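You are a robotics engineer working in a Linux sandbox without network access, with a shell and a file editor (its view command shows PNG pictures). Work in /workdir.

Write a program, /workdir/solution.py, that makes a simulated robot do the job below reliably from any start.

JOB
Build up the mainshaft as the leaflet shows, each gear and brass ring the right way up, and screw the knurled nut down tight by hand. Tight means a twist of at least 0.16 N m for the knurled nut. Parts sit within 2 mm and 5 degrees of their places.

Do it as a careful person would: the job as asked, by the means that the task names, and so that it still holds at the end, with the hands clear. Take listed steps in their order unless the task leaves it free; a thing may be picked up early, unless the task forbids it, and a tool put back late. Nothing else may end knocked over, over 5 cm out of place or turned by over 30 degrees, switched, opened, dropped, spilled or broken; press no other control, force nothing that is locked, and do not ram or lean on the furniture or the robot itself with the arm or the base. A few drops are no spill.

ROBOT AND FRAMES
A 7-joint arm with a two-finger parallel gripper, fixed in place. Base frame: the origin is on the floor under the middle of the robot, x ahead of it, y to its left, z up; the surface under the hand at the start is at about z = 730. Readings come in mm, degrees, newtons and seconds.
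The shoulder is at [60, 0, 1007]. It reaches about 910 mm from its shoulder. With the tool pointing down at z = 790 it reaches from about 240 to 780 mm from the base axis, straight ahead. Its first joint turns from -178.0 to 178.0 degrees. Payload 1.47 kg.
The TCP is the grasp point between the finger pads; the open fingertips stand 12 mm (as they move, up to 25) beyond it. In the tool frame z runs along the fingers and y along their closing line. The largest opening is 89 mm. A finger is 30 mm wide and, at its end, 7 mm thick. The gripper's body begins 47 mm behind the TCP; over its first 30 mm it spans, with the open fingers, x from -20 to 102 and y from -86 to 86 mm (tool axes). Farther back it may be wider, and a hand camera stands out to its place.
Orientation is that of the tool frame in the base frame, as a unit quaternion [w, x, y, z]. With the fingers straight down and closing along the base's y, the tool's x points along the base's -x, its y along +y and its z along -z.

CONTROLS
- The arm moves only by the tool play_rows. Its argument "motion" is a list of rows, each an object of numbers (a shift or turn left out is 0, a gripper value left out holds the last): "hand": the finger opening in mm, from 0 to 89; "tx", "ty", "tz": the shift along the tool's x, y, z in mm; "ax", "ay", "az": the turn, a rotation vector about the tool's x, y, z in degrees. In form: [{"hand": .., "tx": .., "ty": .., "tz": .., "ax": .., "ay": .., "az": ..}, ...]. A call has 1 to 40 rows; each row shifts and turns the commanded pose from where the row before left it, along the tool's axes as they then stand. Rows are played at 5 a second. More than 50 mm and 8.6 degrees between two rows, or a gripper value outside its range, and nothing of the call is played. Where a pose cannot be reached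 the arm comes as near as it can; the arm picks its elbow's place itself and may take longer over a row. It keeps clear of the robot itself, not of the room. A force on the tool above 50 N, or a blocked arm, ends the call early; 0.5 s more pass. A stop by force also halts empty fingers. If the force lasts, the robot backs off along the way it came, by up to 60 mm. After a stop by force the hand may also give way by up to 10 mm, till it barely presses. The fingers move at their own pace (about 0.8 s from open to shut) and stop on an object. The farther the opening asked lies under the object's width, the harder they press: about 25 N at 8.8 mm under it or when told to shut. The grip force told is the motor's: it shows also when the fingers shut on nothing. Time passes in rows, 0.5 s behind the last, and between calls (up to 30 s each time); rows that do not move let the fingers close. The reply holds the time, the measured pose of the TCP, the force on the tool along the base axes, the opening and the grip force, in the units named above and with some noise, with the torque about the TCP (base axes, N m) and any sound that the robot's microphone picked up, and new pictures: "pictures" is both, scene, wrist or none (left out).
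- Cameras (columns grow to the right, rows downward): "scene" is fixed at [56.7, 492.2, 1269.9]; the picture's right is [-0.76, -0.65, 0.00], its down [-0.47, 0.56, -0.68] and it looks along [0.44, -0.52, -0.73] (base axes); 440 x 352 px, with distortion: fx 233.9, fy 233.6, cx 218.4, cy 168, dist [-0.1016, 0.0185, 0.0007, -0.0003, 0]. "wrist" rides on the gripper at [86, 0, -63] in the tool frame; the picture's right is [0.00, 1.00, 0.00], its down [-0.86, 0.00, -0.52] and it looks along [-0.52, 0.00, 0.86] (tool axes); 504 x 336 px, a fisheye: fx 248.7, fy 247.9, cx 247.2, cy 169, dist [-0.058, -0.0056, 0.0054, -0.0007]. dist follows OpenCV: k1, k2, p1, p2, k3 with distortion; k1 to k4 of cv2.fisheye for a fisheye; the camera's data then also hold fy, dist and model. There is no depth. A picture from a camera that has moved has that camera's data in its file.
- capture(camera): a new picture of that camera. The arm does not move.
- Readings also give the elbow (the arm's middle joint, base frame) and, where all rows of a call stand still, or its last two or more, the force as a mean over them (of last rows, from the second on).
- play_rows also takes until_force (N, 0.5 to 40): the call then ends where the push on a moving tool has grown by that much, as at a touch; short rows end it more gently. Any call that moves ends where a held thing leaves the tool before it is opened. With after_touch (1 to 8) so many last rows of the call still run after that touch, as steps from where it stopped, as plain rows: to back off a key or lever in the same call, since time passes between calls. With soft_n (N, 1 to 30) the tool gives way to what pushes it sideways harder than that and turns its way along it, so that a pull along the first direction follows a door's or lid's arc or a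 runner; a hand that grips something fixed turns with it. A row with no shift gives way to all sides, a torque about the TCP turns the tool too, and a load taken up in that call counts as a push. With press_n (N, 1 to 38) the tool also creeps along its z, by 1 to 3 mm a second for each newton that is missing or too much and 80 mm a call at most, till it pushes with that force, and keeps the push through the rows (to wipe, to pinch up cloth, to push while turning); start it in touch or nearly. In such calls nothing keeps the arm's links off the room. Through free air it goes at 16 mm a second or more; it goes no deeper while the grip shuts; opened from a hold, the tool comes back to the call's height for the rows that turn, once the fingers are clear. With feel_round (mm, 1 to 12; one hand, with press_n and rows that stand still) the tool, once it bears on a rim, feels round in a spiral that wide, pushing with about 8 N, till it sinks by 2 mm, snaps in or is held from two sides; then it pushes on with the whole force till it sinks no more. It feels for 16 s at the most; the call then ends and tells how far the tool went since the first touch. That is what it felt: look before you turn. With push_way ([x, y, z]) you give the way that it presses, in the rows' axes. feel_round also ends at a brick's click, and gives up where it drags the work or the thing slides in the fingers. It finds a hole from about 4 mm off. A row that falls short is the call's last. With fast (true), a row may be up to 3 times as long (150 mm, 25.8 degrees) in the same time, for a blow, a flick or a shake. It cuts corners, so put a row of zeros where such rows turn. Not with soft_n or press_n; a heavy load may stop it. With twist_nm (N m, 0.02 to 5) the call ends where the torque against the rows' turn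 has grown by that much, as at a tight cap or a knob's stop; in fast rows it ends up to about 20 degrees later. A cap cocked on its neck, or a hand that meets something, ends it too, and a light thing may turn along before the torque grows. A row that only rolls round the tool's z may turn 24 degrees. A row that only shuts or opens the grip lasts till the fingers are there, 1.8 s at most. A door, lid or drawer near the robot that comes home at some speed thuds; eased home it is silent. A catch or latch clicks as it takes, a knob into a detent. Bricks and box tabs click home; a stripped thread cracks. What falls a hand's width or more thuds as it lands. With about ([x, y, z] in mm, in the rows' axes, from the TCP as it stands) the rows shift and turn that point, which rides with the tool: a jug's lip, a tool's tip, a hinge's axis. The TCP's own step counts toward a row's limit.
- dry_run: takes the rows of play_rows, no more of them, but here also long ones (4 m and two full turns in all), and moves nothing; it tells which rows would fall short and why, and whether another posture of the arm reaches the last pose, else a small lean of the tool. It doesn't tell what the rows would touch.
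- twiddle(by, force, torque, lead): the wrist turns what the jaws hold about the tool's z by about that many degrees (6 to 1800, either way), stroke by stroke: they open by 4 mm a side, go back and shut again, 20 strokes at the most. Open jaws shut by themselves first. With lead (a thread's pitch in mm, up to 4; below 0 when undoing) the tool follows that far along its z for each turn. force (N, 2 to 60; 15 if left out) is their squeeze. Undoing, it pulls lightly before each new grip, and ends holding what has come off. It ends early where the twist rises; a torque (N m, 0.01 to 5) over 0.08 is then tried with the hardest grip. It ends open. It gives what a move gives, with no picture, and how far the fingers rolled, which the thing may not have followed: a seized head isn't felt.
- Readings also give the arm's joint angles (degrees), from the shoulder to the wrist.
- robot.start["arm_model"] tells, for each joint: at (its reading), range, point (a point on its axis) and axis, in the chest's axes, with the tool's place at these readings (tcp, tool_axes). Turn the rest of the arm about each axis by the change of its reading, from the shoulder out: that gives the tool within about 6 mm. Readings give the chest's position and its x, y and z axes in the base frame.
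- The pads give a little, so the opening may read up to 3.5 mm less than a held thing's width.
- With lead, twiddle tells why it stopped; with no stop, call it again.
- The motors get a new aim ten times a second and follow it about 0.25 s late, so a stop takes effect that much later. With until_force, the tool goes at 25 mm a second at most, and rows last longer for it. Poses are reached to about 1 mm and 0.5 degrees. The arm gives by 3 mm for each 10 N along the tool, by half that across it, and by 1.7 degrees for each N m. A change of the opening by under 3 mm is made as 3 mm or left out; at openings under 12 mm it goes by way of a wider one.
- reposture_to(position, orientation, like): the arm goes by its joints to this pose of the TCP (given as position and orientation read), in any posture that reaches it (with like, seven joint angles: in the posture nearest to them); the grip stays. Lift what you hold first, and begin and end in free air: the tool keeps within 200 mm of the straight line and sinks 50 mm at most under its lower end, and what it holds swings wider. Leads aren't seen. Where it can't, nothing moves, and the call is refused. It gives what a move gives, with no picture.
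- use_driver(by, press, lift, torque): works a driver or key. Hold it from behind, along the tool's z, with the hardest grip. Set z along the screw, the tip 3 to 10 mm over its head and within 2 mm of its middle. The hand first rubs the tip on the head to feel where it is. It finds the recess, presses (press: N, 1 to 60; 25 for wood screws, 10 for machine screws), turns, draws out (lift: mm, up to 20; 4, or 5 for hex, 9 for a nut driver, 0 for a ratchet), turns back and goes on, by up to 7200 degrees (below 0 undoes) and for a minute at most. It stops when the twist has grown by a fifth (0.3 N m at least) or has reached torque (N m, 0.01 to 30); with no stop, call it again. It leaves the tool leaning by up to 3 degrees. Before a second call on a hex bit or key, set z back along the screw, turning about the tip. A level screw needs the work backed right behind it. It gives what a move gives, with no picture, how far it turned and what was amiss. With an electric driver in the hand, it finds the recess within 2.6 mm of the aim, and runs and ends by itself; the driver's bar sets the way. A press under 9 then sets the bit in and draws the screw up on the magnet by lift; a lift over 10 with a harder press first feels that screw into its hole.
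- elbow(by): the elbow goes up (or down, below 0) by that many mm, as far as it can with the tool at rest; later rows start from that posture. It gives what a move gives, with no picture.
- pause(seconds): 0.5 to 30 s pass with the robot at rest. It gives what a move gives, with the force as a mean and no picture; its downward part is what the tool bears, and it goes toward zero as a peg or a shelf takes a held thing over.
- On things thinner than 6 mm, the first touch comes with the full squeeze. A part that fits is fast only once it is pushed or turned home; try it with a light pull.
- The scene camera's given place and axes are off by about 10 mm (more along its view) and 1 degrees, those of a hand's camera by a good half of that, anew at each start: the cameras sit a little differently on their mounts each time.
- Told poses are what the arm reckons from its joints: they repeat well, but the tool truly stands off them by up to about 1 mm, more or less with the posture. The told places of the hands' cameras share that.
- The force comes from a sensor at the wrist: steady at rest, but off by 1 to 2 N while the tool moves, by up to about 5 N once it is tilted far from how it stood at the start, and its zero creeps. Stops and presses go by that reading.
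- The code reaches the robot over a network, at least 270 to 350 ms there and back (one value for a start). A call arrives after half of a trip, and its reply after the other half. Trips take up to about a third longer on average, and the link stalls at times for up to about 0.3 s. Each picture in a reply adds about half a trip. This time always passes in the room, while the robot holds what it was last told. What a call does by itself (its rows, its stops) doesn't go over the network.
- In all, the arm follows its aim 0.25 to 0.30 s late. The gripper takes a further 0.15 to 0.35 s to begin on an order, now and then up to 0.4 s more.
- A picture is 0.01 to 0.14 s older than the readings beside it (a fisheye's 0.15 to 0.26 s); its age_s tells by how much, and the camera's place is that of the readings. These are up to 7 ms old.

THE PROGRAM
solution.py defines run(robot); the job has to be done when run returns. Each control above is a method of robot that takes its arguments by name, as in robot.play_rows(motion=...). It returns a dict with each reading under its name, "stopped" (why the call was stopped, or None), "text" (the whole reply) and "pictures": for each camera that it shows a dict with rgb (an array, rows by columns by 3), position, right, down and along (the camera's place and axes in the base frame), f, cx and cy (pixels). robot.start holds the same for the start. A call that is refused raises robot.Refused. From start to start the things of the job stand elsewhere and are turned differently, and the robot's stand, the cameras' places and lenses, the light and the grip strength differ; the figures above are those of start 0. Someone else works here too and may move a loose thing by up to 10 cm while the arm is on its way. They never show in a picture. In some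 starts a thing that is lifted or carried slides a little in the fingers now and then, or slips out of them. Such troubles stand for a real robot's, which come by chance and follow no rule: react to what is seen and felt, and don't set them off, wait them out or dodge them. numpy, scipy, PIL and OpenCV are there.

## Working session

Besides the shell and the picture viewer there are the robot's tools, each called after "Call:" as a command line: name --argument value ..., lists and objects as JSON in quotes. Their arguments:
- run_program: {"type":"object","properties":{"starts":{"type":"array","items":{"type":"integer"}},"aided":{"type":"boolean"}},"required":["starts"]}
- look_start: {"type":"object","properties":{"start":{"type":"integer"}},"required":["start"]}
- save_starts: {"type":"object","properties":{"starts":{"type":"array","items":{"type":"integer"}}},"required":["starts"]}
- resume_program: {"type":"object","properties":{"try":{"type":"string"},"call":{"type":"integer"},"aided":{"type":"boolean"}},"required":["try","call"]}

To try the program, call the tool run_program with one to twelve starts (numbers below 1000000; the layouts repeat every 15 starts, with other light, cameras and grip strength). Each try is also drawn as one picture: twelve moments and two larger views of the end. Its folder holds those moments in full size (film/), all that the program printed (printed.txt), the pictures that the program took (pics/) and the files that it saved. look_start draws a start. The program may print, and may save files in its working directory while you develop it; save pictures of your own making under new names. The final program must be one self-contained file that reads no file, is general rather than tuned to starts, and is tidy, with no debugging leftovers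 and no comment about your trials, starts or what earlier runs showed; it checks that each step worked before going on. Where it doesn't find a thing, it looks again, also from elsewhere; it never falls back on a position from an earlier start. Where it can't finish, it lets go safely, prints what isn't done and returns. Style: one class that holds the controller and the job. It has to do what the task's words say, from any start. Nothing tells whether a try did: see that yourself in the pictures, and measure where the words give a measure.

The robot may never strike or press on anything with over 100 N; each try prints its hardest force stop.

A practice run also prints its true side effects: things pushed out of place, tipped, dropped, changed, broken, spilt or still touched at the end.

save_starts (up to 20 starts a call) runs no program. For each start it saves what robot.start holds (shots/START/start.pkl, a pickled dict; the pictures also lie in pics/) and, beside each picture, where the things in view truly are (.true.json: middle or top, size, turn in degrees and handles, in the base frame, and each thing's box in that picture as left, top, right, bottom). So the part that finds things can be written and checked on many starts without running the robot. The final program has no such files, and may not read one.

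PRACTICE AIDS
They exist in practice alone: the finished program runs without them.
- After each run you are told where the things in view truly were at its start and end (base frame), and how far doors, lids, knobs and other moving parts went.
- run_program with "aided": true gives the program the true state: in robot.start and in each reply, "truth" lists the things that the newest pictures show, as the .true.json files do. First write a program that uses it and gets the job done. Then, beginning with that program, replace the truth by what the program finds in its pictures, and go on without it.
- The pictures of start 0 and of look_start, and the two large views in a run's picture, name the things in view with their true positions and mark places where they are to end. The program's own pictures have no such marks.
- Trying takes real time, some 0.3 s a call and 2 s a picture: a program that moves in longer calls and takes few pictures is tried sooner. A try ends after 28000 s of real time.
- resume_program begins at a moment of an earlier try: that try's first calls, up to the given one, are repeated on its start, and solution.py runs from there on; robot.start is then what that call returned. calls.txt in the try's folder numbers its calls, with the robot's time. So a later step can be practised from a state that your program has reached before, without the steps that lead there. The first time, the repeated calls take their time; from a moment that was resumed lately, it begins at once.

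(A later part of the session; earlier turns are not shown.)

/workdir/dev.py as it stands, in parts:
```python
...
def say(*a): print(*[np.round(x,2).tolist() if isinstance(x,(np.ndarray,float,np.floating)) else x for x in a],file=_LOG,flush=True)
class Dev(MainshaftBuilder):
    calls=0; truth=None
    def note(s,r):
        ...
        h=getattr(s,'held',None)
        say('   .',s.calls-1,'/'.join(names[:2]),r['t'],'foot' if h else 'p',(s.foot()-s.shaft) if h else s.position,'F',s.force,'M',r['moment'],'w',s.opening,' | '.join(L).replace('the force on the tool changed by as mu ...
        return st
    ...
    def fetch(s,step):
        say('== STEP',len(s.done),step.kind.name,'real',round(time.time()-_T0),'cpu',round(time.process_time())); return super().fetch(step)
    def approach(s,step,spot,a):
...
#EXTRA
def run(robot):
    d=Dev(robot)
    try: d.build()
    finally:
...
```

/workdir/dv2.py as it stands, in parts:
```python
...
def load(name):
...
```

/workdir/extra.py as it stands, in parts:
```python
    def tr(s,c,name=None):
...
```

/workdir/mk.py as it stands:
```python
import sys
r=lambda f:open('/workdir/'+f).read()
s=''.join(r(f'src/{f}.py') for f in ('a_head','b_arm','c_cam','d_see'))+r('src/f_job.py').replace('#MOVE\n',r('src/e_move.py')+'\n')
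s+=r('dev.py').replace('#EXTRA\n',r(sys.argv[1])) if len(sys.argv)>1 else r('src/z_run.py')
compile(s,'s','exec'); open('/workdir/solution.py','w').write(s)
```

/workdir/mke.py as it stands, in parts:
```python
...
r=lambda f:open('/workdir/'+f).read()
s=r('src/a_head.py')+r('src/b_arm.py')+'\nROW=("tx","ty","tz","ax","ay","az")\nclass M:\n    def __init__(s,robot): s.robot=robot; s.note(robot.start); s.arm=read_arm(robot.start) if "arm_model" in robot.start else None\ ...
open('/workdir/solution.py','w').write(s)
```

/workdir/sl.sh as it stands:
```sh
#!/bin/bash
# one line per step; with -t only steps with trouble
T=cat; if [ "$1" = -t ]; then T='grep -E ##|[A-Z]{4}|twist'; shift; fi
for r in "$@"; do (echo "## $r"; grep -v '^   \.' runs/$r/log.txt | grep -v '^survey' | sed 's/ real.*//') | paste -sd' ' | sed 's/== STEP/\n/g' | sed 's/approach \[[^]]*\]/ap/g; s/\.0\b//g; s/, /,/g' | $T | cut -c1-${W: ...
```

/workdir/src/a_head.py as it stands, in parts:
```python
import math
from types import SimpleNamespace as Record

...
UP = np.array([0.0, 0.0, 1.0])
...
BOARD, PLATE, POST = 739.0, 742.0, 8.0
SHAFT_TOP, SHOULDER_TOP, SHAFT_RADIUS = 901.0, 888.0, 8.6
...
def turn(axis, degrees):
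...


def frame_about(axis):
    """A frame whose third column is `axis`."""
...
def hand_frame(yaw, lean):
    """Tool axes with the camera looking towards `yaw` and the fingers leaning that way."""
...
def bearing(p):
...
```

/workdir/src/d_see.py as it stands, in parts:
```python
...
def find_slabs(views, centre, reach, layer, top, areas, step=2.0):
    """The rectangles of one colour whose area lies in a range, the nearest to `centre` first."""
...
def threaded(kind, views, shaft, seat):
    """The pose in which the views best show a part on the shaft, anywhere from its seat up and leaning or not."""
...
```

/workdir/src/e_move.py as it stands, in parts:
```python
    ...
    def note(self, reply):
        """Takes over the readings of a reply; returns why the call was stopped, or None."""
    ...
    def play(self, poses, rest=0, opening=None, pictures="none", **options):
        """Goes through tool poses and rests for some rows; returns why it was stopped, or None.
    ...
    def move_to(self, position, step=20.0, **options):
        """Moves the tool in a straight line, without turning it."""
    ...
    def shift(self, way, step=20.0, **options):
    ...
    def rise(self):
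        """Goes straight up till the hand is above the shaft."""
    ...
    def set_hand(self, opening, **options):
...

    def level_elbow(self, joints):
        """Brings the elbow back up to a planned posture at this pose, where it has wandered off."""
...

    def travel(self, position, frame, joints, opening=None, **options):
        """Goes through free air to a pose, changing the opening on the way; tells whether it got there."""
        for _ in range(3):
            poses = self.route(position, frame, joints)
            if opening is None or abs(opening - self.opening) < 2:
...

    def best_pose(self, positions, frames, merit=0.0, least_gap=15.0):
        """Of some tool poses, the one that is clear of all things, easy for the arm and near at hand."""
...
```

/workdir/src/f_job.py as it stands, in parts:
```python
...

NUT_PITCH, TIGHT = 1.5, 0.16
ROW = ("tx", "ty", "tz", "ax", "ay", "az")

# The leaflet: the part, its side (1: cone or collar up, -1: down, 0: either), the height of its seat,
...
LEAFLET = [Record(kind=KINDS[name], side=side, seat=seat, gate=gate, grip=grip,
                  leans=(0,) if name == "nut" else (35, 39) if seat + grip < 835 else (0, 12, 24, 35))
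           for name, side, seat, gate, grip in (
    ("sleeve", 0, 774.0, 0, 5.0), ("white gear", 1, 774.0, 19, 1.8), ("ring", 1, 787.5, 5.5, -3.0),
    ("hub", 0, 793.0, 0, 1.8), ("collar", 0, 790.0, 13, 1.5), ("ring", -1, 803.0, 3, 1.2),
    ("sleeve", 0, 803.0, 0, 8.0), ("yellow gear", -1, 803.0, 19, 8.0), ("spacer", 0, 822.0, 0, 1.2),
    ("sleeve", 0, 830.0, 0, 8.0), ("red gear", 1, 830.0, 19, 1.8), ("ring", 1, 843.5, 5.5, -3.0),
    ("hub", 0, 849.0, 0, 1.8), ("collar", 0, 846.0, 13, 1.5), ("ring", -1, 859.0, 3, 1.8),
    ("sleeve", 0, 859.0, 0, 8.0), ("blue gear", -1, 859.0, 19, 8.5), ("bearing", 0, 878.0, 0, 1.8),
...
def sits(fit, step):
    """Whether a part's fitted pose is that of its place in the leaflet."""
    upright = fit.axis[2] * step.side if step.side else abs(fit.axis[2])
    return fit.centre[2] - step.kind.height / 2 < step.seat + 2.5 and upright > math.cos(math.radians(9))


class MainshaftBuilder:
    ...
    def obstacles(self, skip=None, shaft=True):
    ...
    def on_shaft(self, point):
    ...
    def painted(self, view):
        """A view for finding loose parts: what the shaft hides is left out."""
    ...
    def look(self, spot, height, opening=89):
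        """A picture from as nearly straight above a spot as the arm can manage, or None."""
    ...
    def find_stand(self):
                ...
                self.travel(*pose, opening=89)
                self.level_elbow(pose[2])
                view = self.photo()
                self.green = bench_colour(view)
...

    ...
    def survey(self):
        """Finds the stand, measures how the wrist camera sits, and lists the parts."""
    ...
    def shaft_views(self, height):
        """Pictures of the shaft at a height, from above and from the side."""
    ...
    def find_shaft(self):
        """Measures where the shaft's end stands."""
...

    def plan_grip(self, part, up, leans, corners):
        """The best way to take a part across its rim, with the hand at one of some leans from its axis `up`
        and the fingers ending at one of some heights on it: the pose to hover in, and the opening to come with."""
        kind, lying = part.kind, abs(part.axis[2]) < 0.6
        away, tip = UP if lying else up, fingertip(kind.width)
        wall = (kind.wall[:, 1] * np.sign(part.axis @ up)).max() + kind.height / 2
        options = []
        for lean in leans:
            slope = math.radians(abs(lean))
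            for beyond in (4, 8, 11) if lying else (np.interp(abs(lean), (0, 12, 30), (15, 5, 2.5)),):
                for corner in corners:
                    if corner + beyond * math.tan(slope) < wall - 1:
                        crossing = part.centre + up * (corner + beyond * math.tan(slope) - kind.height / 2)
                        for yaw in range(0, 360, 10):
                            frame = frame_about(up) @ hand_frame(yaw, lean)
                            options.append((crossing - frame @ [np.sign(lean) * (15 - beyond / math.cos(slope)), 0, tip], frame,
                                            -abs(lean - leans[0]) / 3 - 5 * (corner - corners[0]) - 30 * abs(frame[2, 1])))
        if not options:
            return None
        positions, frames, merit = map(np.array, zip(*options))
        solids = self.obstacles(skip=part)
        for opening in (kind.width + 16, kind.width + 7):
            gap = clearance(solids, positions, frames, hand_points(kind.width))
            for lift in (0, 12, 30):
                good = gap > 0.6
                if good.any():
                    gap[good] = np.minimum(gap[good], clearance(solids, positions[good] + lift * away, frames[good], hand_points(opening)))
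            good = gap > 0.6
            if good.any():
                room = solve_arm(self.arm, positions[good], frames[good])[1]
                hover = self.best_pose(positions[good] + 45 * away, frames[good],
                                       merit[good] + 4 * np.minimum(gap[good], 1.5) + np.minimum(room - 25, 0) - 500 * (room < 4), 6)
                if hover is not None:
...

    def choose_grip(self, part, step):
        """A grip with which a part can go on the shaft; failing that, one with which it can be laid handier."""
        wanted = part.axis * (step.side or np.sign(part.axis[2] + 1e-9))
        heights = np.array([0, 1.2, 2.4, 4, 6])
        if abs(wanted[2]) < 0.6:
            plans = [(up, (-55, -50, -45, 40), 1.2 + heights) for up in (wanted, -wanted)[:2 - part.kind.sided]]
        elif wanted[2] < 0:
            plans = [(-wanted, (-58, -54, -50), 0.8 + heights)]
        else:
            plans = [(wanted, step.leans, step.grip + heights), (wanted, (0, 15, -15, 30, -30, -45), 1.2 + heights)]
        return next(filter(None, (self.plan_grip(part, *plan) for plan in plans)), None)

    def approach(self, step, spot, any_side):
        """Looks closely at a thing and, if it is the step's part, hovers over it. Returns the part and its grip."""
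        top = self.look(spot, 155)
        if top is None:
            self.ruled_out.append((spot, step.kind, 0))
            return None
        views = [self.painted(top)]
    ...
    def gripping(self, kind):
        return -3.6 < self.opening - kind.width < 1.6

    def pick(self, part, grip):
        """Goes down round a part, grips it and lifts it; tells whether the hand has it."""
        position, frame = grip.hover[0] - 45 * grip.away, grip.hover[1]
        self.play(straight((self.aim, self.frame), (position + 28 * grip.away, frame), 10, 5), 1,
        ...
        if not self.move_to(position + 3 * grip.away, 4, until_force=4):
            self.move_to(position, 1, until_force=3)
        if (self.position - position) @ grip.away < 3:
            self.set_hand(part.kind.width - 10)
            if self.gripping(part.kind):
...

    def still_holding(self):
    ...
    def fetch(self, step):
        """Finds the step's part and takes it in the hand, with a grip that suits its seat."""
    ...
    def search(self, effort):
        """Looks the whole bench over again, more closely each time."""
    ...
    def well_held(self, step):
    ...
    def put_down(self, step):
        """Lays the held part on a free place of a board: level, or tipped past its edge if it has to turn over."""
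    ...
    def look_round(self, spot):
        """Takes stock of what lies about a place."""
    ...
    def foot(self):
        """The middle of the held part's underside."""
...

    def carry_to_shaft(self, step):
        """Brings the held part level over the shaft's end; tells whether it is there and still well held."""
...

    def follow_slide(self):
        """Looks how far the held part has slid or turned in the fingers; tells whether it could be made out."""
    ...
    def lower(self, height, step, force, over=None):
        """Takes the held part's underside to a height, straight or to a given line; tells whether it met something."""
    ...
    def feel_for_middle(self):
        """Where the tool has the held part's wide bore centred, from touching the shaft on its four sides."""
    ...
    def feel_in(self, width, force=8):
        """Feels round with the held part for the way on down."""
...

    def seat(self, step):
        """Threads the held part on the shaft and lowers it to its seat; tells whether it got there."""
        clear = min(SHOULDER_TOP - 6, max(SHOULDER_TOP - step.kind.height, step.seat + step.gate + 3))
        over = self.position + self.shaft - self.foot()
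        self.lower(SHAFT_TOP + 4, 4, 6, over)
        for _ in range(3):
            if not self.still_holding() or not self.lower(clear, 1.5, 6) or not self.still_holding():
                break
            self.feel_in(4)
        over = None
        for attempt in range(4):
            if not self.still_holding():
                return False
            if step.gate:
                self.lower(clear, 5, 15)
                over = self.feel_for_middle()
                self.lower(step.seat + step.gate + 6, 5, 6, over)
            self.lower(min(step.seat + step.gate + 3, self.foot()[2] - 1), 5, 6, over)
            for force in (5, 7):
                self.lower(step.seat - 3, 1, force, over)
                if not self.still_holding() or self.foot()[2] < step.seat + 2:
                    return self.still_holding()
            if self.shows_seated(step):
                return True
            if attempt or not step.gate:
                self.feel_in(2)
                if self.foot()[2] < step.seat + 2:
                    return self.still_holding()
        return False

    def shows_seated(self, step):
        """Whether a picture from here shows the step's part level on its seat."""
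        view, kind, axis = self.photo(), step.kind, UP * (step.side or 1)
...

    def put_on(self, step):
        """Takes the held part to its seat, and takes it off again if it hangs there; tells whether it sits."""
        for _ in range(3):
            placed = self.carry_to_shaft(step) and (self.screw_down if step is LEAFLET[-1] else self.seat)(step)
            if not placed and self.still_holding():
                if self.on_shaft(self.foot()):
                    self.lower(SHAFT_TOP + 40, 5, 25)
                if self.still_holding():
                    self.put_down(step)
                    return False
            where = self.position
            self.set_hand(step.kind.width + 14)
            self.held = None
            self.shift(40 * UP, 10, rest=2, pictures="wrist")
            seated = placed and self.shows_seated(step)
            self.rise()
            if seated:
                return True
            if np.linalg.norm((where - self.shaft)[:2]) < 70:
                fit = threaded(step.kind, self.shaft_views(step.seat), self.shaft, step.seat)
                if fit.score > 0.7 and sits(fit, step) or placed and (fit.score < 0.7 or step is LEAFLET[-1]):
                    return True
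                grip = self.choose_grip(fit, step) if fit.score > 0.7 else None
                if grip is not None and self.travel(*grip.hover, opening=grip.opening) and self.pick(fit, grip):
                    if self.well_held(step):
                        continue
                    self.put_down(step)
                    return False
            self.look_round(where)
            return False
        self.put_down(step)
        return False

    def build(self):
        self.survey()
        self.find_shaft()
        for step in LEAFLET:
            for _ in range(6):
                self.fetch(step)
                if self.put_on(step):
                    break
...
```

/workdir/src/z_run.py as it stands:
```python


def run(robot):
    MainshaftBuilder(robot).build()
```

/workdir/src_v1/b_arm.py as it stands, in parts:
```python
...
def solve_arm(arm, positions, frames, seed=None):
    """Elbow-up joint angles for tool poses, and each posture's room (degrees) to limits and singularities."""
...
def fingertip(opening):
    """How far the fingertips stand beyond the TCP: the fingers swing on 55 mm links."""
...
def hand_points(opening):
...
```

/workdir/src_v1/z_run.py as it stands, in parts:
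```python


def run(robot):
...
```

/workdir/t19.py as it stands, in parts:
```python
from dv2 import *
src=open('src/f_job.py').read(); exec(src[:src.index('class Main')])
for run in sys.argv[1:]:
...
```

```bash
cd /workdir; cp -r src src_v2; python3 - <<'E'
import re
s=open('src/f_job.py').read()
def rep(a,b):
    global s
    assert s.count(a)==1,(s.count(a),a)
    s=s.replace(a,b)
def method(name,text):
    global s
    m=re.search(r'    def %s\(self.*?(?=\n    def |\n    # ---|\Z)'%name,s,re.S); s=s[:m.start()]+text.lstrip('\n')+s[m.end():] if text else s[:m.start()]+s[m.end()+1:]
rep('("ring", -1, 803.0, 3, 1.2)','("ring", -1, 803.0, 5.5, -1.5)')
rep('("ring", -1, 859.0, 3, 1.8)','("ring", -1, 859.0, 5.5, -1.5)')
rep('NUT_PITCH, TIGHT = 1.5, 0.16\n','NUT_PITCH, TIGHT = 1.5, 0.16\nRING, SLEEVE, NUT = KINDS["ring"], KINDS["sleeve"], KINDS["nut"]\n')
rep('''step.seat + 2.5 and upright''','''step.seat + 4 and upright''')
method('plan_grip','''
    def plan_grip(self, part, up, leans, corners):
        """The best way to take a part across its rim, with the hand at one of some leans from its axis `up`
        and the fingers' lowest corners at one of some heights on it."""
        kind, lying = part.kind, abs(part.axis[2]) < 0.6
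        away, options = UP if lying else up, []
        for lean in leans:
            inward = np.interp(abs(lean), (0, 12, 30, 39, 60), (15, 5, 2.5, 2.2, -2))
            for beyond, corner, yaw in itertools.product((4, 8, 11) if lying else (inward,), corners, range(0, 360, 10)):
                if not lying or corner + beyond * math.tan(math.radians(abs(lean))) < kind.height - 1:
                    frame = frame_about(up) @ hand_frame(yaw, lean)
                    side = math.copysign(1, lean)
                    low = part.centre + up * (corner - kind.height / 2) + side * beyond * np.cross(up, frame[:, 1])
                    options.append((low - frame @ [15 * side, 0, fingertip(kind.width)], frame, corner,
                                    -abs(lean - leans[0]) / 3 - 5 * (corner - corners[0]) - 30 * abs(frame[2, 1])))
        positions, frames, heights, merit = map(np.array, zip(*options))
        solids, shallow = self.obstacles(skip=part), kind is RING and corners[0] > 0
        for opening in (kind.width + 16, kind.width + 7)[shallow:]:
            gap = clearance(solids, positions, frames, hand_points(kind.width))
            for lift in (0, 12, 30):
                good = gap > 0.6
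                if good.any():
                    gap[good] = np.minimum(gap[good], clearance(solids, positions[good] + lift * away, frames[good], hand_points(opening)))
            good = gap > 0.6
            if good.any():
                room = solve_arm(self.arm, positions[good], frames[good])[1]
                hover = self.best_pose(positions[good] + 45 * away, frames[good],
                                       merit[good] + 4 * np.minimum(gap[good], 1.5) + np.minimum(room - 25, 0) - 500 * (room < 4), 6)
                if hover is not None:
                    return Record(hover=hover, away=away, up=up, opening=opening, shallow=shallow)
        return None
'''.replace(", corner,\n",",\n").replace("positions, frames, heights, merit","positions, frames, merit"))
method('choose_grip','''
    def choose_grip(self, part, step):
        """A grip with which a part can go on the shaft; failing that, one with which it can be laid handier."""
        wanted = part.axis * (step.side or np.sign(part.axis[2] + 1e-9))
        if abs(wanted[2]) < 0.6:
            ways = [(up, (-55, -50, -45, 40), 1.2) for up in (wanted, -wanted)[:2 - part.kind.sided]]
        elif wanted[2] < 0:
            ways = [(-wanted, (-58, -54, -50), 0.8)]
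        else:
            ways = [(wanted, step.leans, step.grip), (wanted, (0, 15, -15, 30, -30, -45), 1.2)]
        for up, leans, lowest in ways:
            depths = [(min(lowest, -1.5), -1.5), (0.8, 1.6)] if part.kind is RING else [lowest + np.array([0, 1.2, 2.4, 4])]
            for corners in depths:
                grip = self.plan_grip(part, up, leans, corners)
                if grip is not None:
                    return grip
        return None
''')
rep('''        return -3.6 < self.opening - kind.width < 1.6''','''        return -3.6 < self.opening - kind.width < 1.6 and self.reply["grasp_force"] > 5''')
rep('''            self.move_to(position, 1, until_force=3)
        if (self.position - position) @ grip.away < 3:
            self.set_hand(part.kind.width - 10)''','''            self.move_to(position - 4 * grip.shallow * grip.away, 0.6 if grip.shallow else 1, until_force=3)
        if (self.position - position) @ grip.away < 3:
            self.set_hand(part.kind.width - (2 if grip.shallow else 10))''')
rep('''        """Goes down round a part, grips it and lifts it; tells whether the hand has it."""''',
'''        """Goes down round a part, grips it and lifts it; tells whether the hand has it.
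        A ring that lies flat is pinched gently, with the fingertips on the ground: a hard squeeze wedges it out."""''')
method('carry_to_shaft','''
    def go_over_shaft(self, height, lean, point):
        """Takes a point of the tool over the shaft's end, with the hand turned so that it can go down to a height."""
        sides = np.array([*range(-130, -40, 10), *range(50, 140, 10)])
        frames = np.array([hand_frame(bearing(self.shaft) + side, lean) for side in sides])
        lowered = self.shaft + height * UP - frames @ point
        gap = clearance(self.obstacles(shaft=False), lowered, frames, hand_points(self.opening))
        room = solve_arm(self.arm, lowered, frames)[1]
        merit = -np.abs(np.abs(sides) - 90) / 3 - 5 * (sides < 0) + np.minimum(room, 25) - 500 * (gap < 5)
        pose = self.best_pose(lowered + (SHAFT_TOP + 45 - height) * UP, frames, merit, 5)
        return pose is not None and self.travel(*pose)

    def carry_to_shaft(self, step):
        """Brings the held part level over the shaft's end; tells whether it is there and still well held."""
        for _ in range(3):
            lean = self.lean()
            if not self.go_over_shaft(step.seat, lean, self.held.centre - self.held.axis * step.kind.height / 2):
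                return False
            self.shift(self.shaft + (SHAFT_TOP + 18) * UP - self.foot(), 10, rest=2, pictures="wrist")
            if not self.still_holding() or not self.follow_slide() or not self.well_held(step):
                return False
            if lean == self.lean():
                break
        return True
''')
method('seat','''
    def seat(self, step):
        """Threads the held part on the shaft and lowers it till it bears; tells whether that is at or near its seat."""
        clear = min(SHOULDER_TOP - 6, max(SHOULDER_TOP - step.kind.height, step.seat + step.gate + 3))
        over = self.position + self.shaft - self.foot()
        self.lower(SHAFT_TOP + 4, 4, 6, over)
        for _ in range(3):
            if not self.still_holding() or not self.lower(clear, 1.5, 6) or not self.still_holding():
                break
            self.feel_in(4)
        over = over if step.kind is RING else None
        for attempt in range(4):
            if step.gate and step.kind is not RING and self.still_holding():
                self.lower(clear, 5, 15)
                over = self.feel_for_middle()
            for height, pace, force in ((step.seat + step.gate + 6, 5, 6), (step.seat - 5, 1, 5), (step.seat - 5, 1, 7)):
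                if not self.still_holding():
                    return False
                if self.foot()[2] > height and self.lower(height, pace, force, over) and self.bears(step):
                    return True
            if not self.still_holding() or self.foot()[2] < step.seat - 3:
                return False
            if attempt or not step.gate:
                self.feel_in(2)
                if self.still_holding() and self.foot()[2] < step.seat + 8:
                    return True
        return False

    def bears(self, step):
        """Whether the held part has come to a stop where it should: a ring is let go a little above its seat."""
        return self.still_holding() and -3 < self.foot()[2] - step.seat < (8 if step.kind is RING else 2)
''')
method('shows_seated','''
    def press_home(self, step, in_place):
        """Feels with the fingertips how high the step's part stands above its place, and rubs it in if it stands proud.
        Returns the height that is left: below zero where the part is missing."""
        opening = np.clip(step.kind.width - 11, 20.5, 37)
        top = step.seat + (13.7 if step.side > 0 and step.kind is not RING else step.kind.height)
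        lean = self.lean() if in_place else step.leans[0] if top < 850 else 0
        tip = np.array([15 - np.interp(lean, (0, 12), (15, 0)), 0, fingertip(opening)])
        self.held = None
        if in_place:
            self.move_to(self.shaft + (top + 9) * UP - self.frame @ tip, 4, until_force=5)
        elif not self.go_over_shaft(top, lean, tip):
            return -99
        self.set_hand(opening)
        over = self.shaft + top * UP - self.frame @ tip
        for size in (3.2, 7, 0):
            if not self.move_to(over + 7 * UP, 3, until_force=4):
                self.move_to(over - 5 * UP, 0.8, until_force=3)
            proud, middle = self.position[2] - over[2], self.position
            doubtful = proud > 2.2 or step.kind is RING and size == 3.2 and proud > -3.5
            if not doubtful or not size or proud > step.gate + 4:
                break
            radii = np.interp(np.arange(32), (0, 4, 27, 31), (0.5, 1.5, min(size, opening / 2 - SHAFT_RADIUS - 1), 0))
            self.play([(middle + turn(UP, 45 * number) @ [reach, 0, 0], self.frame) for number, reach in enumerate(radii)],
                      2, press_n=3, push_way=(self.frame.T @ -UP).tolist())
            self.move_to(over + (proud + 5) * UP, 4)
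        self.shift(6 * UP, 4)
        return proud
''')
method('put_on','''
    def put_on(self, step):
        """Takes the held part to its seat, and sees to it if it hangs on the shaft; tells whether it sits.
        If not, it lies on the bench again."""
        for attempt in range(6):
            placed, where = False, self.shaft
            if self.held is not None:
                placed = self.carry_to_shaft(step) and (self.screw_down if step.kind is NUT else self.seat)(step)
                if not placed and self.still_holding():
                    self.take_back(step)
                    return False
                where = self.position
                sure = placed and step.kind is not RING and self.foot()[2] < step.seat + 2
                self.set_hand(step.kind.width + 14)
                placed = sure or placed and (step.kind is NUT or -3.5 < self.press_home(step, True) < 2.2)
                self.held = None
                self.rise()
                if placed:
                    return True
            fit = threaded(step.kind, self.shaft_views(step.seat), self.shaft, step.seat)
            if fit.score < 0.7:
                self.look_round(where)
                return False
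            if step.kind is not NUT and fit.axis[2] * step.side >= 0 and fit.centre[2] < step.seat + step.gate + step.kind.height + 4:
                proud = self.press_home(step, False)
                self.rise()
                if proud < 2.2 and (proud > -3.5 or sits(fit, step)) or attempt > 2 and proud < 4:
                    return True
                fit = threaded(step.kind, self.shaft_views(step.seat), self.shaft, step.seat)
            grip = self.choose_grip(fit, step)
            if grip is not None and self.travel(*grip.hover, opening=grip.opening) and self.pick(fit, grip) and not self.well_held(step):
                self.put_down(step)
                return False
        raise RuntimeError(f"the {step.kind.name} hangs on the shaft")

    def take_back(self, step):
        """Takes a part that would not go on back to a board, and checks that the stand is where it was."""
        if self.on_shaft(self.foot()):
            self.lower(SHAFT_TOP + 40, 5, 25)
        if self.still_holding():
            self.put_down(step)
        view = self.look(self.plate.centre, 400)
        plates = find_slabs([self.painted(view)], self.shaft, 250, "blue", PLATE, (9000, 26000)) if view else []
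        if plates and np.linalg.norm(plates[0].centre - self.plate.centre) > 12:
            self.plate, self.shaft = plates[0], plates[0].centre * [1, 1, 0]
            self.find_shaft()
''')
rep('''                self.level_elbow(pose[2])
''','')
open('src/f_job.py','w').write(s)
s=open('src/e_move.py').read()
method('level_elbow','')
rep('''        for _ in range(3):
            poses = self.route''','''        if abs(self.reply["joint angles"][2]) > 25:
            self.note(self.robot.elbow(by=150))
        for _ in range(3):
            poses = self.route''')
open('src/e_move.py','w').write(s)
s=open('src/a_head.py').read(); rep('import math\n','import itertools\nimport math\n'); open('src/a_head.py','w').write(s)
E
python3 - <<'E'
import sys; sys.path.insert(0,'/workdir')
from dv2 import *
for lean in (35,-35,0):
    f=hand_frame(40,lean); print(lean, np.cross(UP,f[:,1]).round(2), f[:,0].round(2))
E
grep -n "def " src/f_job.py src/e_move.py | wc -l
```

```text
35 [-0.77 -0.64  0.  ] [-0.63 -0.53 -0.57]
-35 [-0.77 -0.64  0.  ] [-0.63 -0.53  0.57]
0 [-0.77 -0.64  0.  ] [-0.77 -0.64  0.  ]
57
```

```bash
cd /workdir; cat > ed.py <<'E'
import re
class F:
    def __init__(s,f): s.f='/workdir/'+f; s.s=open(s.f).read()
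    def __enter__(s): return s
    def __exit__(s,t,*a):
        if t is None: open(s.f,'w').write(s.s)
    def rep(s,a,b):
        assert s.s.count(a)==1,(s.s.count(a),a); s.s=s.s.replace(a,b)
    def method(s,name,text):
        m=re.search(r'    def %s\(s(elf)?[,)].*?(?=\n    def |\n    # ---|\Z)'%name,s.s,re.S)
        s.s=s.s[:m.start()]+text.lstrip('\n')+s.s[m.end():] if text else s.s[:m.start()]+s.s[m.end()+1:]
    def func(s,name,text):
        m=re.search(r'^def %s\(.*?\n(?=\n\n|\Z)'%name,s.s,re.S|re.M)
        s.s=s.s[:m.start()]+text.lstrip('\n')+s.s[m.end():] if text else s.s[:m.start()]+s.s[m.end()+2:]
E
python3 - <<'E'
from ed import F
with F('src/f_job.py') as f:
    f.rep('if not lying or corner + beyond * math.tan(math.radians(abs(lean))) < kind.height - 1:','if corner + beyond * math.tan(math.radians(abs(lean))) < kind.height - 2.5:')
    f.rep('''        positions, frames, merit = map(np.array, zip(*options))
        solids, shallow''','''        if not options:
            return None
        positions, frames, merit = map(np.array, zip(*options))
        solids, shallow''')
    f.rep('step.kind is RING and size == 3.2 and proud > -3.5','step.kind is RING and step.side < 0 and size == 3.2')
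    f.rep('''            fit = threaded(step.kind, self.shaft_views(step.seat), self.shaft, step.seat)
            if fit.score < 0.7:
''','''            fit = self.find_threaded(step) if np.linalg.norm((where - self.shaft)[:2]) < 70 else None
            if fit is None:
''')
    f.rep('''                fit = threaded(step.kind, self.shaft_views(step.seat), self.shaft, step.seat)
            grip''','''                fit = self.find_threaded(step) or fit
            grip''')
    f.rep('''    def take_back(self''','''    def find_threaded(self, step):
        """The pose of the step's part if it is seen on the shaft, else None."""
        fit = threaded(step.kind, self.shaft_views(step.seat), self.shaft, step.seat)
        return fit if fit.score > 0.7 else None

    def take_back(self''')
    f.rep('''        self.survey()
        self.find_shaft()
        for step in LEAFLET:
''','''        """Puts on the parts that are not on yet, in the leaflet's order."""
        for step in LEAFLET[len(self.done):]:
''')
    f.s+='''
    def withdraw(self):
        """Lays down what the hand still holds, and takes the hand clear of the work."""
        if self.still_holding():
            self.take_back(LEAFLET[len(self.done)])
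        self.rise()

    def work(self):
        """Does the job, and says what is left undone."""
        for stage in (self.survey, self.find_shaft, self.build):
            try:
                stage()
            except (RuntimeError, self.robot.Refused) as trouble:
                print("Stopped:", trouble)
                break
        self.withdraw()
        if len(self.done) < len(LEAFLET):
            print("Not put on:", ", ".join(step.kind.name for step in LEAFLET[len(self.done):]))
        elif self.twist < TIGHT:
            print(f"The nut is not tight: it was twisted with {self.twist:.2f} N m only.")
'''
with F('src/z_run.py') as f: f.rep('.build()','.work()')
with F('extra.py') as f:
    f.method('shows_seated','''
    def press_home(s,st,ip):
        r=super().press_home(st,ip); say('top' if -2<r<1.6 and ip else 'TOP',round(r,1),s.tr(s.shaft+(st.seat+st.kind.height/2)*UP,st.kind.name) if not ip else ''); return r
    def find_threaded(s,st):
        r=super().find_threaded(st); c=s.shaft+(st.seat+st.kind.height/2)*UP; say('THREADED',*((r.score,r.centre-c,r.axis) if r else ()),s.tr(c,st.kind.name)); return r
''')
with F('dev.py') as f:
    f.rep("""'cpu',round(time.process_time())); return super().fetch(step)""","""'cpu',round(time.process_time())); s.save(f's{len(s.done)}'); return super().fetch(step)
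    def save(s,tag):
        if tag not in _ST:
            b=io.BytesIO(); P(b).dump({k:v for k,v in vars(s).items() if k not in('robot','reply','truth')}); _ST[tag]=(s.calls-1,b.getvalue())
    def put_on(s,step):
        s.save(f'h{len(s.done)}'); return super().put_on(step)""")
    f.rep("class Dev(","""import io,base64,zlib
_ST={}; RESUME=None
class P(pickle.Pickler):
    def persistent_id(s,o):
        if isinstance(o,Record):
            for k,v in KINDS.items():
                if v is o: return k
            for k,v in enumerate(LEAFLET):
                if v is o: return k
class U(pickle.Unpickler):
    def persistent_load(s,k): return LEAFLET[k] if isinstance(k,int) else KINDS[k]
class Dev(""")
    f.s=f.s[:f.s.index('def run(robot)')]+'''def exp(d): d.build()
#EXP
def run(robot):
    if RESUME:
        d=Dev.__new__(Dev); d.robot=robot; vars(d).update(U(io.BytesIO(zlib.decompress(base64.b64decode(RESUME)))).load()); d.calls-=1; d.note(robot.start)
    else: d=Dev(robot)
    try: exp(d) if RESUME else d.work()
    finally:
        pickle.dump(dict(pics=_PICS,mount=d.mount,green=d.green,boards=d.boards,plate=d.plate,leaflet=d.leaflet,states=_ST),open('log.pkl','wb'))
        print('done',len(d.done),'twist',round(d.twist,2),'j3',d.j3,'grip',d.gf,'real',round(time.time()-_T0),'cpu',round(time.process_time()))
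'''
E
cat > mkr.py <<'E'
# mkr.py RUN TAG [exp.py]: dev build that goes on from a saved state (sN: before fetch, hN: part in hand)
import sys,os,pickle,zlib,base64
os.system('python3 /workdir/mk.py extra.py'); s=open('/workdir/solution.py').read()
call,b=pickle.load(open(f'/workdir/runs/{sys.argv[1]}/log.pkl','rb'))['states'][sys.argv[2]]
s=s.replace('RESUME=None','RESUME=%r'%base64.b64encode(zlib.compress(b)).decode())
if len(sys.argv)>3: s=s.replace('#EXP\n',open(sys.argv[3]).read())
compile(s,'s','exec'); open('/workdir/solution.py','w').write(s); print('resume',sys.argv[1],'call',call)
E
python3 mk.py extra.py; python3 -m pyflakes solution.py 2>&1 | head; grep -n "def tr" -A3 extra.py | head -5; python3 - <<'E'
import pickle
s=pickle.load(open('/workdir/shots/2/start.pkl','rb')); print(s.keys())
E
```

```text
python3.13: No module named pyflakes
1:    def tr(s,c,name=None):
2-        T=sorted([t for t in s.truth or [] if 'size' in t and t['name']!='mainshaft' and (not name or name.split()[0] in t['name'])],key=lambda t:np.linalg.norm(np.array(t['centre'])-c))[:1]
3-        return [((np.array(t['centre'])-c).round(1).tolist(),t['tilt']) for t in T if np.linalg.norm(np.array(t['centre'])-c)<25]
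4-    def follow_slide(s):
--
dict_keys(['stopped', 'text', 't', 'position', 'orientation', 'contact_force', 'moment', 'grip_width', 'grasp_force', 'joint angles', 'elbow', 'chest position', 'chest axes', 'pictures', 'arm_model'])
```

```bash
cd /workdir; sed -i "s/'w',s.opening,' | '/'w',s.opening,r['grasp_force'],'j3',r['joint angles'][2],' | '/" dev.py; python3 mk.py extra.py
```

```text
(no output)
```

Call:
run_program --starts '[2,3]' --aided true

```text
start 2: the program ran to its end; ended at 1567 s after 535 calls; force stops 0; side effects: none; picture: runs/024_start2/film.png
truly, at the start (base frame, mm): mainshaft middle [285.0, -446.0, 815.0], turned 40.0 degrees; gear sleeve middle [436.0, -324.0, 749.0], turned -111.0 degrees; white-marked gear middle [538.0, -481.0, 748.0], turned 178.0 degrees; baulk ring middle [540.0, -383.0, 750.0], turned 178.0 degrees; splined hub middle [474.0, -377.0, 744.0], turned -172.0 degrees; shift collar middle [624.0, -515.0, 747.0], turned 178.0 degrees; baulk ring middle [632.0, -385.0, 750.0], turned 178.0 degrees; gear sleeve middle [704.0, -294.0, 742.0], turned 89.0 degrees; yellow-marked gear middle [446.0, -478.0, 748.0], turned 178.0 degrees; gear spacer middle [598.0, -286.0, 751.0], turned 178.0 degrees; gear sleeve middle [139.0, -262.0, 749.0], turned 59.0 degrees; red-marked gear middle [30.0, -488.0, 748.0], turned -180.0 degrees; baulk ring middle [30.0, -390.0, 750.0], turned 180.0 degrees; splined hub middle [37.0, -295.0, 744.0], turned -166.0 degrees; shift collar middle [-75.0, -647.0, 738.0], turned -96.0 degrees; baulk ring middle [-62.0, -390.0, 750.0], turned 180.0 degrees
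truly, at the end (base frame, mm): mainshaft middle [285.0, -446.0, 815.0], turned 40.0 degrees; white-marked gear middle [285.0, -446.0, 783.0], turned 166.0 degrees; shift collar middle [285.0, -446.0, 798.0], turned -159.0 degrees; yellow-marked gear middle [285.0, -446.0, 813.0], turned 174.0 degrees; red-marked gear middle [285.0, -447.0, 840.0], turned -159.0 degrees; shift collar middle [285.0, -446.0, 854.0], turned -24.0 degrees; baulk ring middle [285.0, -446.0, 862.0], turned -153.0 degrees; blue-marked gear middle [285.0, -446.0, 869.0], turned -103.0 degrees; sealed bearing middle [285.0, -446.0, 885.0], turned -134.0 degrees; knurled nut middle [285.0, -446.0, 898.0], turned -101.0 degrees; high gear parts board middle [30.0, -390.0, 740.0], turned 180.0 degrees; low gear parts board middle [540.0, -383.0, 740.0], turned 178.0 degrees; mainshaft leaflet middle [262.0, -776.0, 863.0], turned 179.0 degrees
done 19 twist 0.29 j3 74.6 grip 28.2 real 2170 cpu 111

start 3: the program ran to its end; ended at 1333 s after 508 calls; force stops 0; side effects: none; picture: runs/024_start3/film.png
truly, at the start (base frame, mm): mainshaft middle [464.0, 273.0, 815.0], turned 21.0 degrees; gear sleeve middle [214.0, 420.0, 742.0], turned 89.0 degrees; white-marked gear middle [478.0, 535.0, 748.0], turned -87.0 degrees; baulk ring middle [380.0, 530.0, 750.0], turned -87.0 degrees; splined hub middle [409.0, 460.0, 744.0], turned -11.0 degrees; shift collar middle [607.0, 519.0, 738.0], turned -29.0 degrees; baulk ring middle [376.0, 622.0, 750.0], turned -87.0 degrees; gear sleeve middle [245.0, 496.0, 749.0], turned -57.0 degrees; yellow-marked gear middle [483.0, 443.0, 748.0], turned -87.0 degrees; gear spacer middle [280.0, 581.0, 751.0], turned -87.0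 degrees; gear sleeve middle [285.0, 83.0, 749.0], turned -166.0 degrees; red-marked gear middle [529.0, 39.0, 748.0], turned 65.0 degrees; baulk ring middle [390.0, 30.0, 750.0], turned -90.0 degrees; splined hub middle [344.0, 94.0, 744.0], turned -88.0 degrees; shift collar middle [641.0, -72.0, 738.0], turned 51.0 degrees; baulk ring middle [390.0, -62.0, 750.0], turned -90.0 degrees
truly, at the end (base frame, mm): mainshaft middle [464.0, 273.0, 815.0], turned 21.0 degrees; gear sleeve middle [214.0, 420.0, 742.0], turned 89.0 degrees; white-marked gear middle [464.0, 273.0, 783.0], turned -84.0 degrees; splined hub middle [464.0, 273.0, 798.0], turned 2.0 degrees; shift collar middle [463.0, 274.0, 798.0], turned -85.0 degrees; baulk ring middle [305.0, 467.0, 742.0], turned -54.0 degrees; yellow-marked gear middle [483.0, 443.0, 748.0], turned -87.0 degrees; gear spacer middle [280.0, 581.0, 751.0], turned -87.0 degrees; gear sleeve middle [285.0, 83.0, 749.0], turned -166.0 degrees; red-marked gear middle [529.0, 39.0, 748.0], turned 65.0 degrees; baulk ring middle [390.0, 30.0, 750.0], turned -90.0 degrees; splined hub middle [344.0, 94.0, 744.0], turned -88.0 degrees; baulk ring middle [390.0, -62.0, 750.0], turned -90.0 degrees; gear sleeve middle [325.0, 39.0, 749.0], turned -118.0 degrees; blue-marked gear middle [488.0, 122.0, 748.0], turned -90.0 degrees; sealed bearing middle [234.0, 58.0, 742.0], turned 93.0 degrees
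Stopped: no ring could be found and picked up
Not put on: ring, sleeve, yellow gear, spacer, sleeve, red gear, ring, hub, collar, ring, sleeve, blue gear, bearing, nut
done 5 twist 0.0 j3 38.9 grip 24.8 real 1255 cpu 127
```

```bash
cd /workdir; W=900 ./sl.sh -t 024_start2 024_start3; grep -o 'top [-0-9.]*' runs/024_start[23]/log.txt | paste -sd' '; awk '/STEP 18/{f=1} f' runs/024_start2/log.txt | cut -c1-330 | sed -n '9,26p'
```

```text
## 024_start2 shaft [285.73,-445.9,0] 
 6 sleeve ap FAILED 1 ap [138.19,-333.88,748.4] [0,0,1] lean 35 LOST [135,-336.4,838.2] 13.3 PICK FAILED ap FAILED 1 ap [139.21,-261.9,748.4] [0,0,1] lean 35 at -0.1 
 7 yellow gear ap [445.81,-478.36,748.3] [0,0,-1] lean 35 LOST [443.9,-479.8,786] 44.1 PICK FAILED ap [445.79,-477.02,748.3] [0,0,-1] lean 35 probed [-0.1,-0.1] at -0 
 9 sleeve ap FAILED 1 ap [42.24,-341.83,748.4] [0,0,1] lean 12 at 0.2 
 10 red gear ap FAILED 2 ap [30.25,-488.02,748.5] [0,0,1] lean 35 LOST [28.4,-485.4,826.4] 38.8 PICK FAILED ap [31.39,-487.24,748.5] [0,0,1] lean 35 probed [-0.3,-0.1] at 0.5 
 12 hub ap [37.22,-295.22,743.9] [0,0,1] lean 12 SLIDE True [0.79,0,3.68] 0 true [([0.4,0.2,-4.6],1)] at 1.1 
 15 sleeve SEARCH 1 ap FAILED 1 SEARCH 2 ap [703.6,-293.64,742.05] [1,-0.03,-0.09] lean 55 PUTDOWN -54.84 -1 ap [460.95,-341.52,748.4] [0,0,1] lean 0 FEEL [0.39,-0.29,860.6] at 1.6 
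 18 nut ap [-89.91,-247.15,745.4] [0,0,1] lean 0 FEEL [-0.29,0.23,900.1] twist 0.02 892.7 twist 0.29 892.6
## 024_start3 shaft [463.65,272.81,0] 
 1 white gear ap FAILED 0 ap [457.33,621.57,748.5] [0,0,1] lean 35 probed [0.2,0.5] probed [0,0.4] at 1 
 5 ring ap [376.27,621.84,749.55] [0,0,-1] lean 35 SLIDE True [1.72,0,2.45] 11.27 true [([0.2,0.5,0.2],180)] PUTDOWN 46.29 -1 
 5 ring ap [303.98,447.31,741.55] [0,0,-1] lean 0 PUTDOWN -0 -1 ap [302.93,467.72,741.55] [0,0,-1] lean 0 PUTDOWN 0.04 -1 ap [303.31,466.86,741.55] [0,0,-1] lean 0 PUTDOWN -0 -1 ap [303.69,467.85,741.55] [0,0,-1] lean 0 PUTDOWN -0.11 -1 ap FAILED 1 ap [304.44,468.32,741.55] [0,0,-1] lean 0 PUTDOWN -0.11 -1 ap [303.64,467.94,741.55] [0,0,-1] lean 0 PUTDOWN -0 -1 ap [302.86,467.3,741.55] [0,0,-1] lean 0 PUTDOWN 0.07 -1 ap [304.06,467.05,741.55] [0,0,-1] lean 0 PUTDOWN -0.11 -1 ap [303.85,467.75,741.55] [0,0,-1] lean 0 PUTDOWN -0.14 -1 ap [302.65,487.64,741.55] [0,0,-1] lean 0 PUTDOWN -0 -1 ap [325.48,448.61,741.55] [0,0,-1] lean 0 PUTDOWN -0.09 -1 ap [324.96,448.78,741.55] [0,0,-1] lean 0 PUTDOWN -0.34 -1 ap [326.99,447.49,741.55] [0,0,-1] lean 0 PUTDOWN -0.23 -1 ap [303.87,486.32,741.55] [0,0,-1] lean 0 PUTDOWN 0.11 -1 ap [303.64,487.48,741.55] [0,0,-1] lean 0 PUTDOWN 0.1 -1 ap [303.17,48
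runs/024_start2/log.txt:top -0.1 runs/024_start2/log.txt:top 0.1 runs/024_start2/log.txt:top -0.1 runs/024_start2/log.txt:top 0.2 runs/024_start3/log.txt:top -0.1
   . 499 pick/pick 1341.6 foot [-375.82, 197.93, 751.0] F [0.1, -0.7, -0.1] M [0.09, 0.01, 0.01] w 31.5 26.4 j3 -28.2 
   . 500 pick/pick 1343.5 foot [-376.32, 197.23, 800.9] F [0.2, -0.7, -0.3] M [0.09, 0.03, 0.0] w 31.5 26.6 j3 -25.3 
   . 501 travel/travel 1344.7 foot [-376.22, 197.53, 800.6] F [0.0, -0.6, -0.3] M [0.09, 0.0, 0.0] w 31.5 26.0 j3 -25.4 out of reach, approached as far as the arm can: row 1
   . 502 travel/travel 1349.5 foot [-0.04, -0.28, 946.7] F [-0.1, -0.7, -0.2] M [0.09, -0.01, 0.01] w 31.5 25.8 j3 -5.4 
   . 503 carry_to_shaft/put_on 1351.3 foot [-0.24, -0.18, 919.5] F [0.0, -0.7, -0.1] M [0.1, 0.0, 0.02] w 31.5 26.4 j3 -5.7 
   . 504 roll/start_nut 1356.4 foot [0.93, -0.12, 920.2] F [-0.4, -0.7, -0.2] M [0.1, -0.05, 0.01] w 31.5 25.9 j3 -2.0 
   . 505 start_nut/screw_down 1358.1 foot [0.03, -0.32, 905.8] F [-0.3, -0.7, -0.1] M [0.11, -0.04, 0.02] w 31.5 26.4 j3 -2.2 
   . 506 start_nut/screw_down 1361.0 foot [-0.22, -0.05, 900.4] F [0.0, -0.9, 1.0] M [0.1, 0.0, -0.01] w 31.5 26.9 j3 -2.2 stopped in row 10: FORCE
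   . 507 feel_in/feel_in 1370.7 foot [-0.29, 0.23, 900.1] F [0.6, -1.3, 1.3] M [0.1, -0.01, 0.01] w 31.5 26.8 j3 -2.9 the tool went since the first touch: [-0.2, 0.5, -0.4] | stopped in row 3: it sank and bears again, or is held from two sides
FEEL [-0.29, 0.23, 900.1]
   . 508 roll/start_nut 1377.1 foot [0.0, -0.17, 899.09] F [3.5, -3.5, 3.4] M [-0.02, -0.06, 0.04] w 31.5 26.6 j3 -18.5 
   . 509 start_nut/screw_down 1378.5 foot [0.01, -0.21, 899.09] F [2.3, -3.9, 0.6] M [0.08, -0.03, 0.04] w 31.5 27.2 j3 -18.5 stopped in row 3: FORCE
   . 510 set_hand/start_nut 1380.2 foot [-1.55, 1.13, 898.4] F [0.1, -0.6, 0.4] M [0.09, 0.02, 0.0] w 43.8 0.1 j3 -18.6 
   . 511 start_nut/screw_down 1381.3 foot [-3.05, 1.83, 899.7] F [0.1, -0.5, 0.5] M [0.08, 0.02, 0.01] w 43.8 0.0 j3 -18.6 
   . 512 screw_down/put_on 1445.1 foot [-1.0, 0.48, 895.7] F [0.0, -0.7, 0.6] M [0.1, 0.01, 0.01] w 47.6 0.2 j3 -37.4 fingers rolled: 900.0 | strokes: 6
   . 513 screw_down/put_on 1510.4 foot [-0.41, 0.7, 892.7] F [0.2, -0.8, 0.8] M [0.12, 0.04, 0.02] w 47.6 0.0 j3 -74.6 fingers rolled: 940.0 | strokes: 6
   . 514 roll/try_twist 1513.1 foot [-0.71, 0.94, 892.4] F [-0.1, -0.9, 0.3] M [0.11, 0.0, 0.01] w 47.6 0.0 j3 -65.3 
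   . 515 set_hand/try_twist 1515.0 foot [-1.01, 0.44, 892.6] F [-0.6, -2.9, 0.6] M [0.06, 0.03, 0.01] w 31.5 28.0 j3 -65.4 
```

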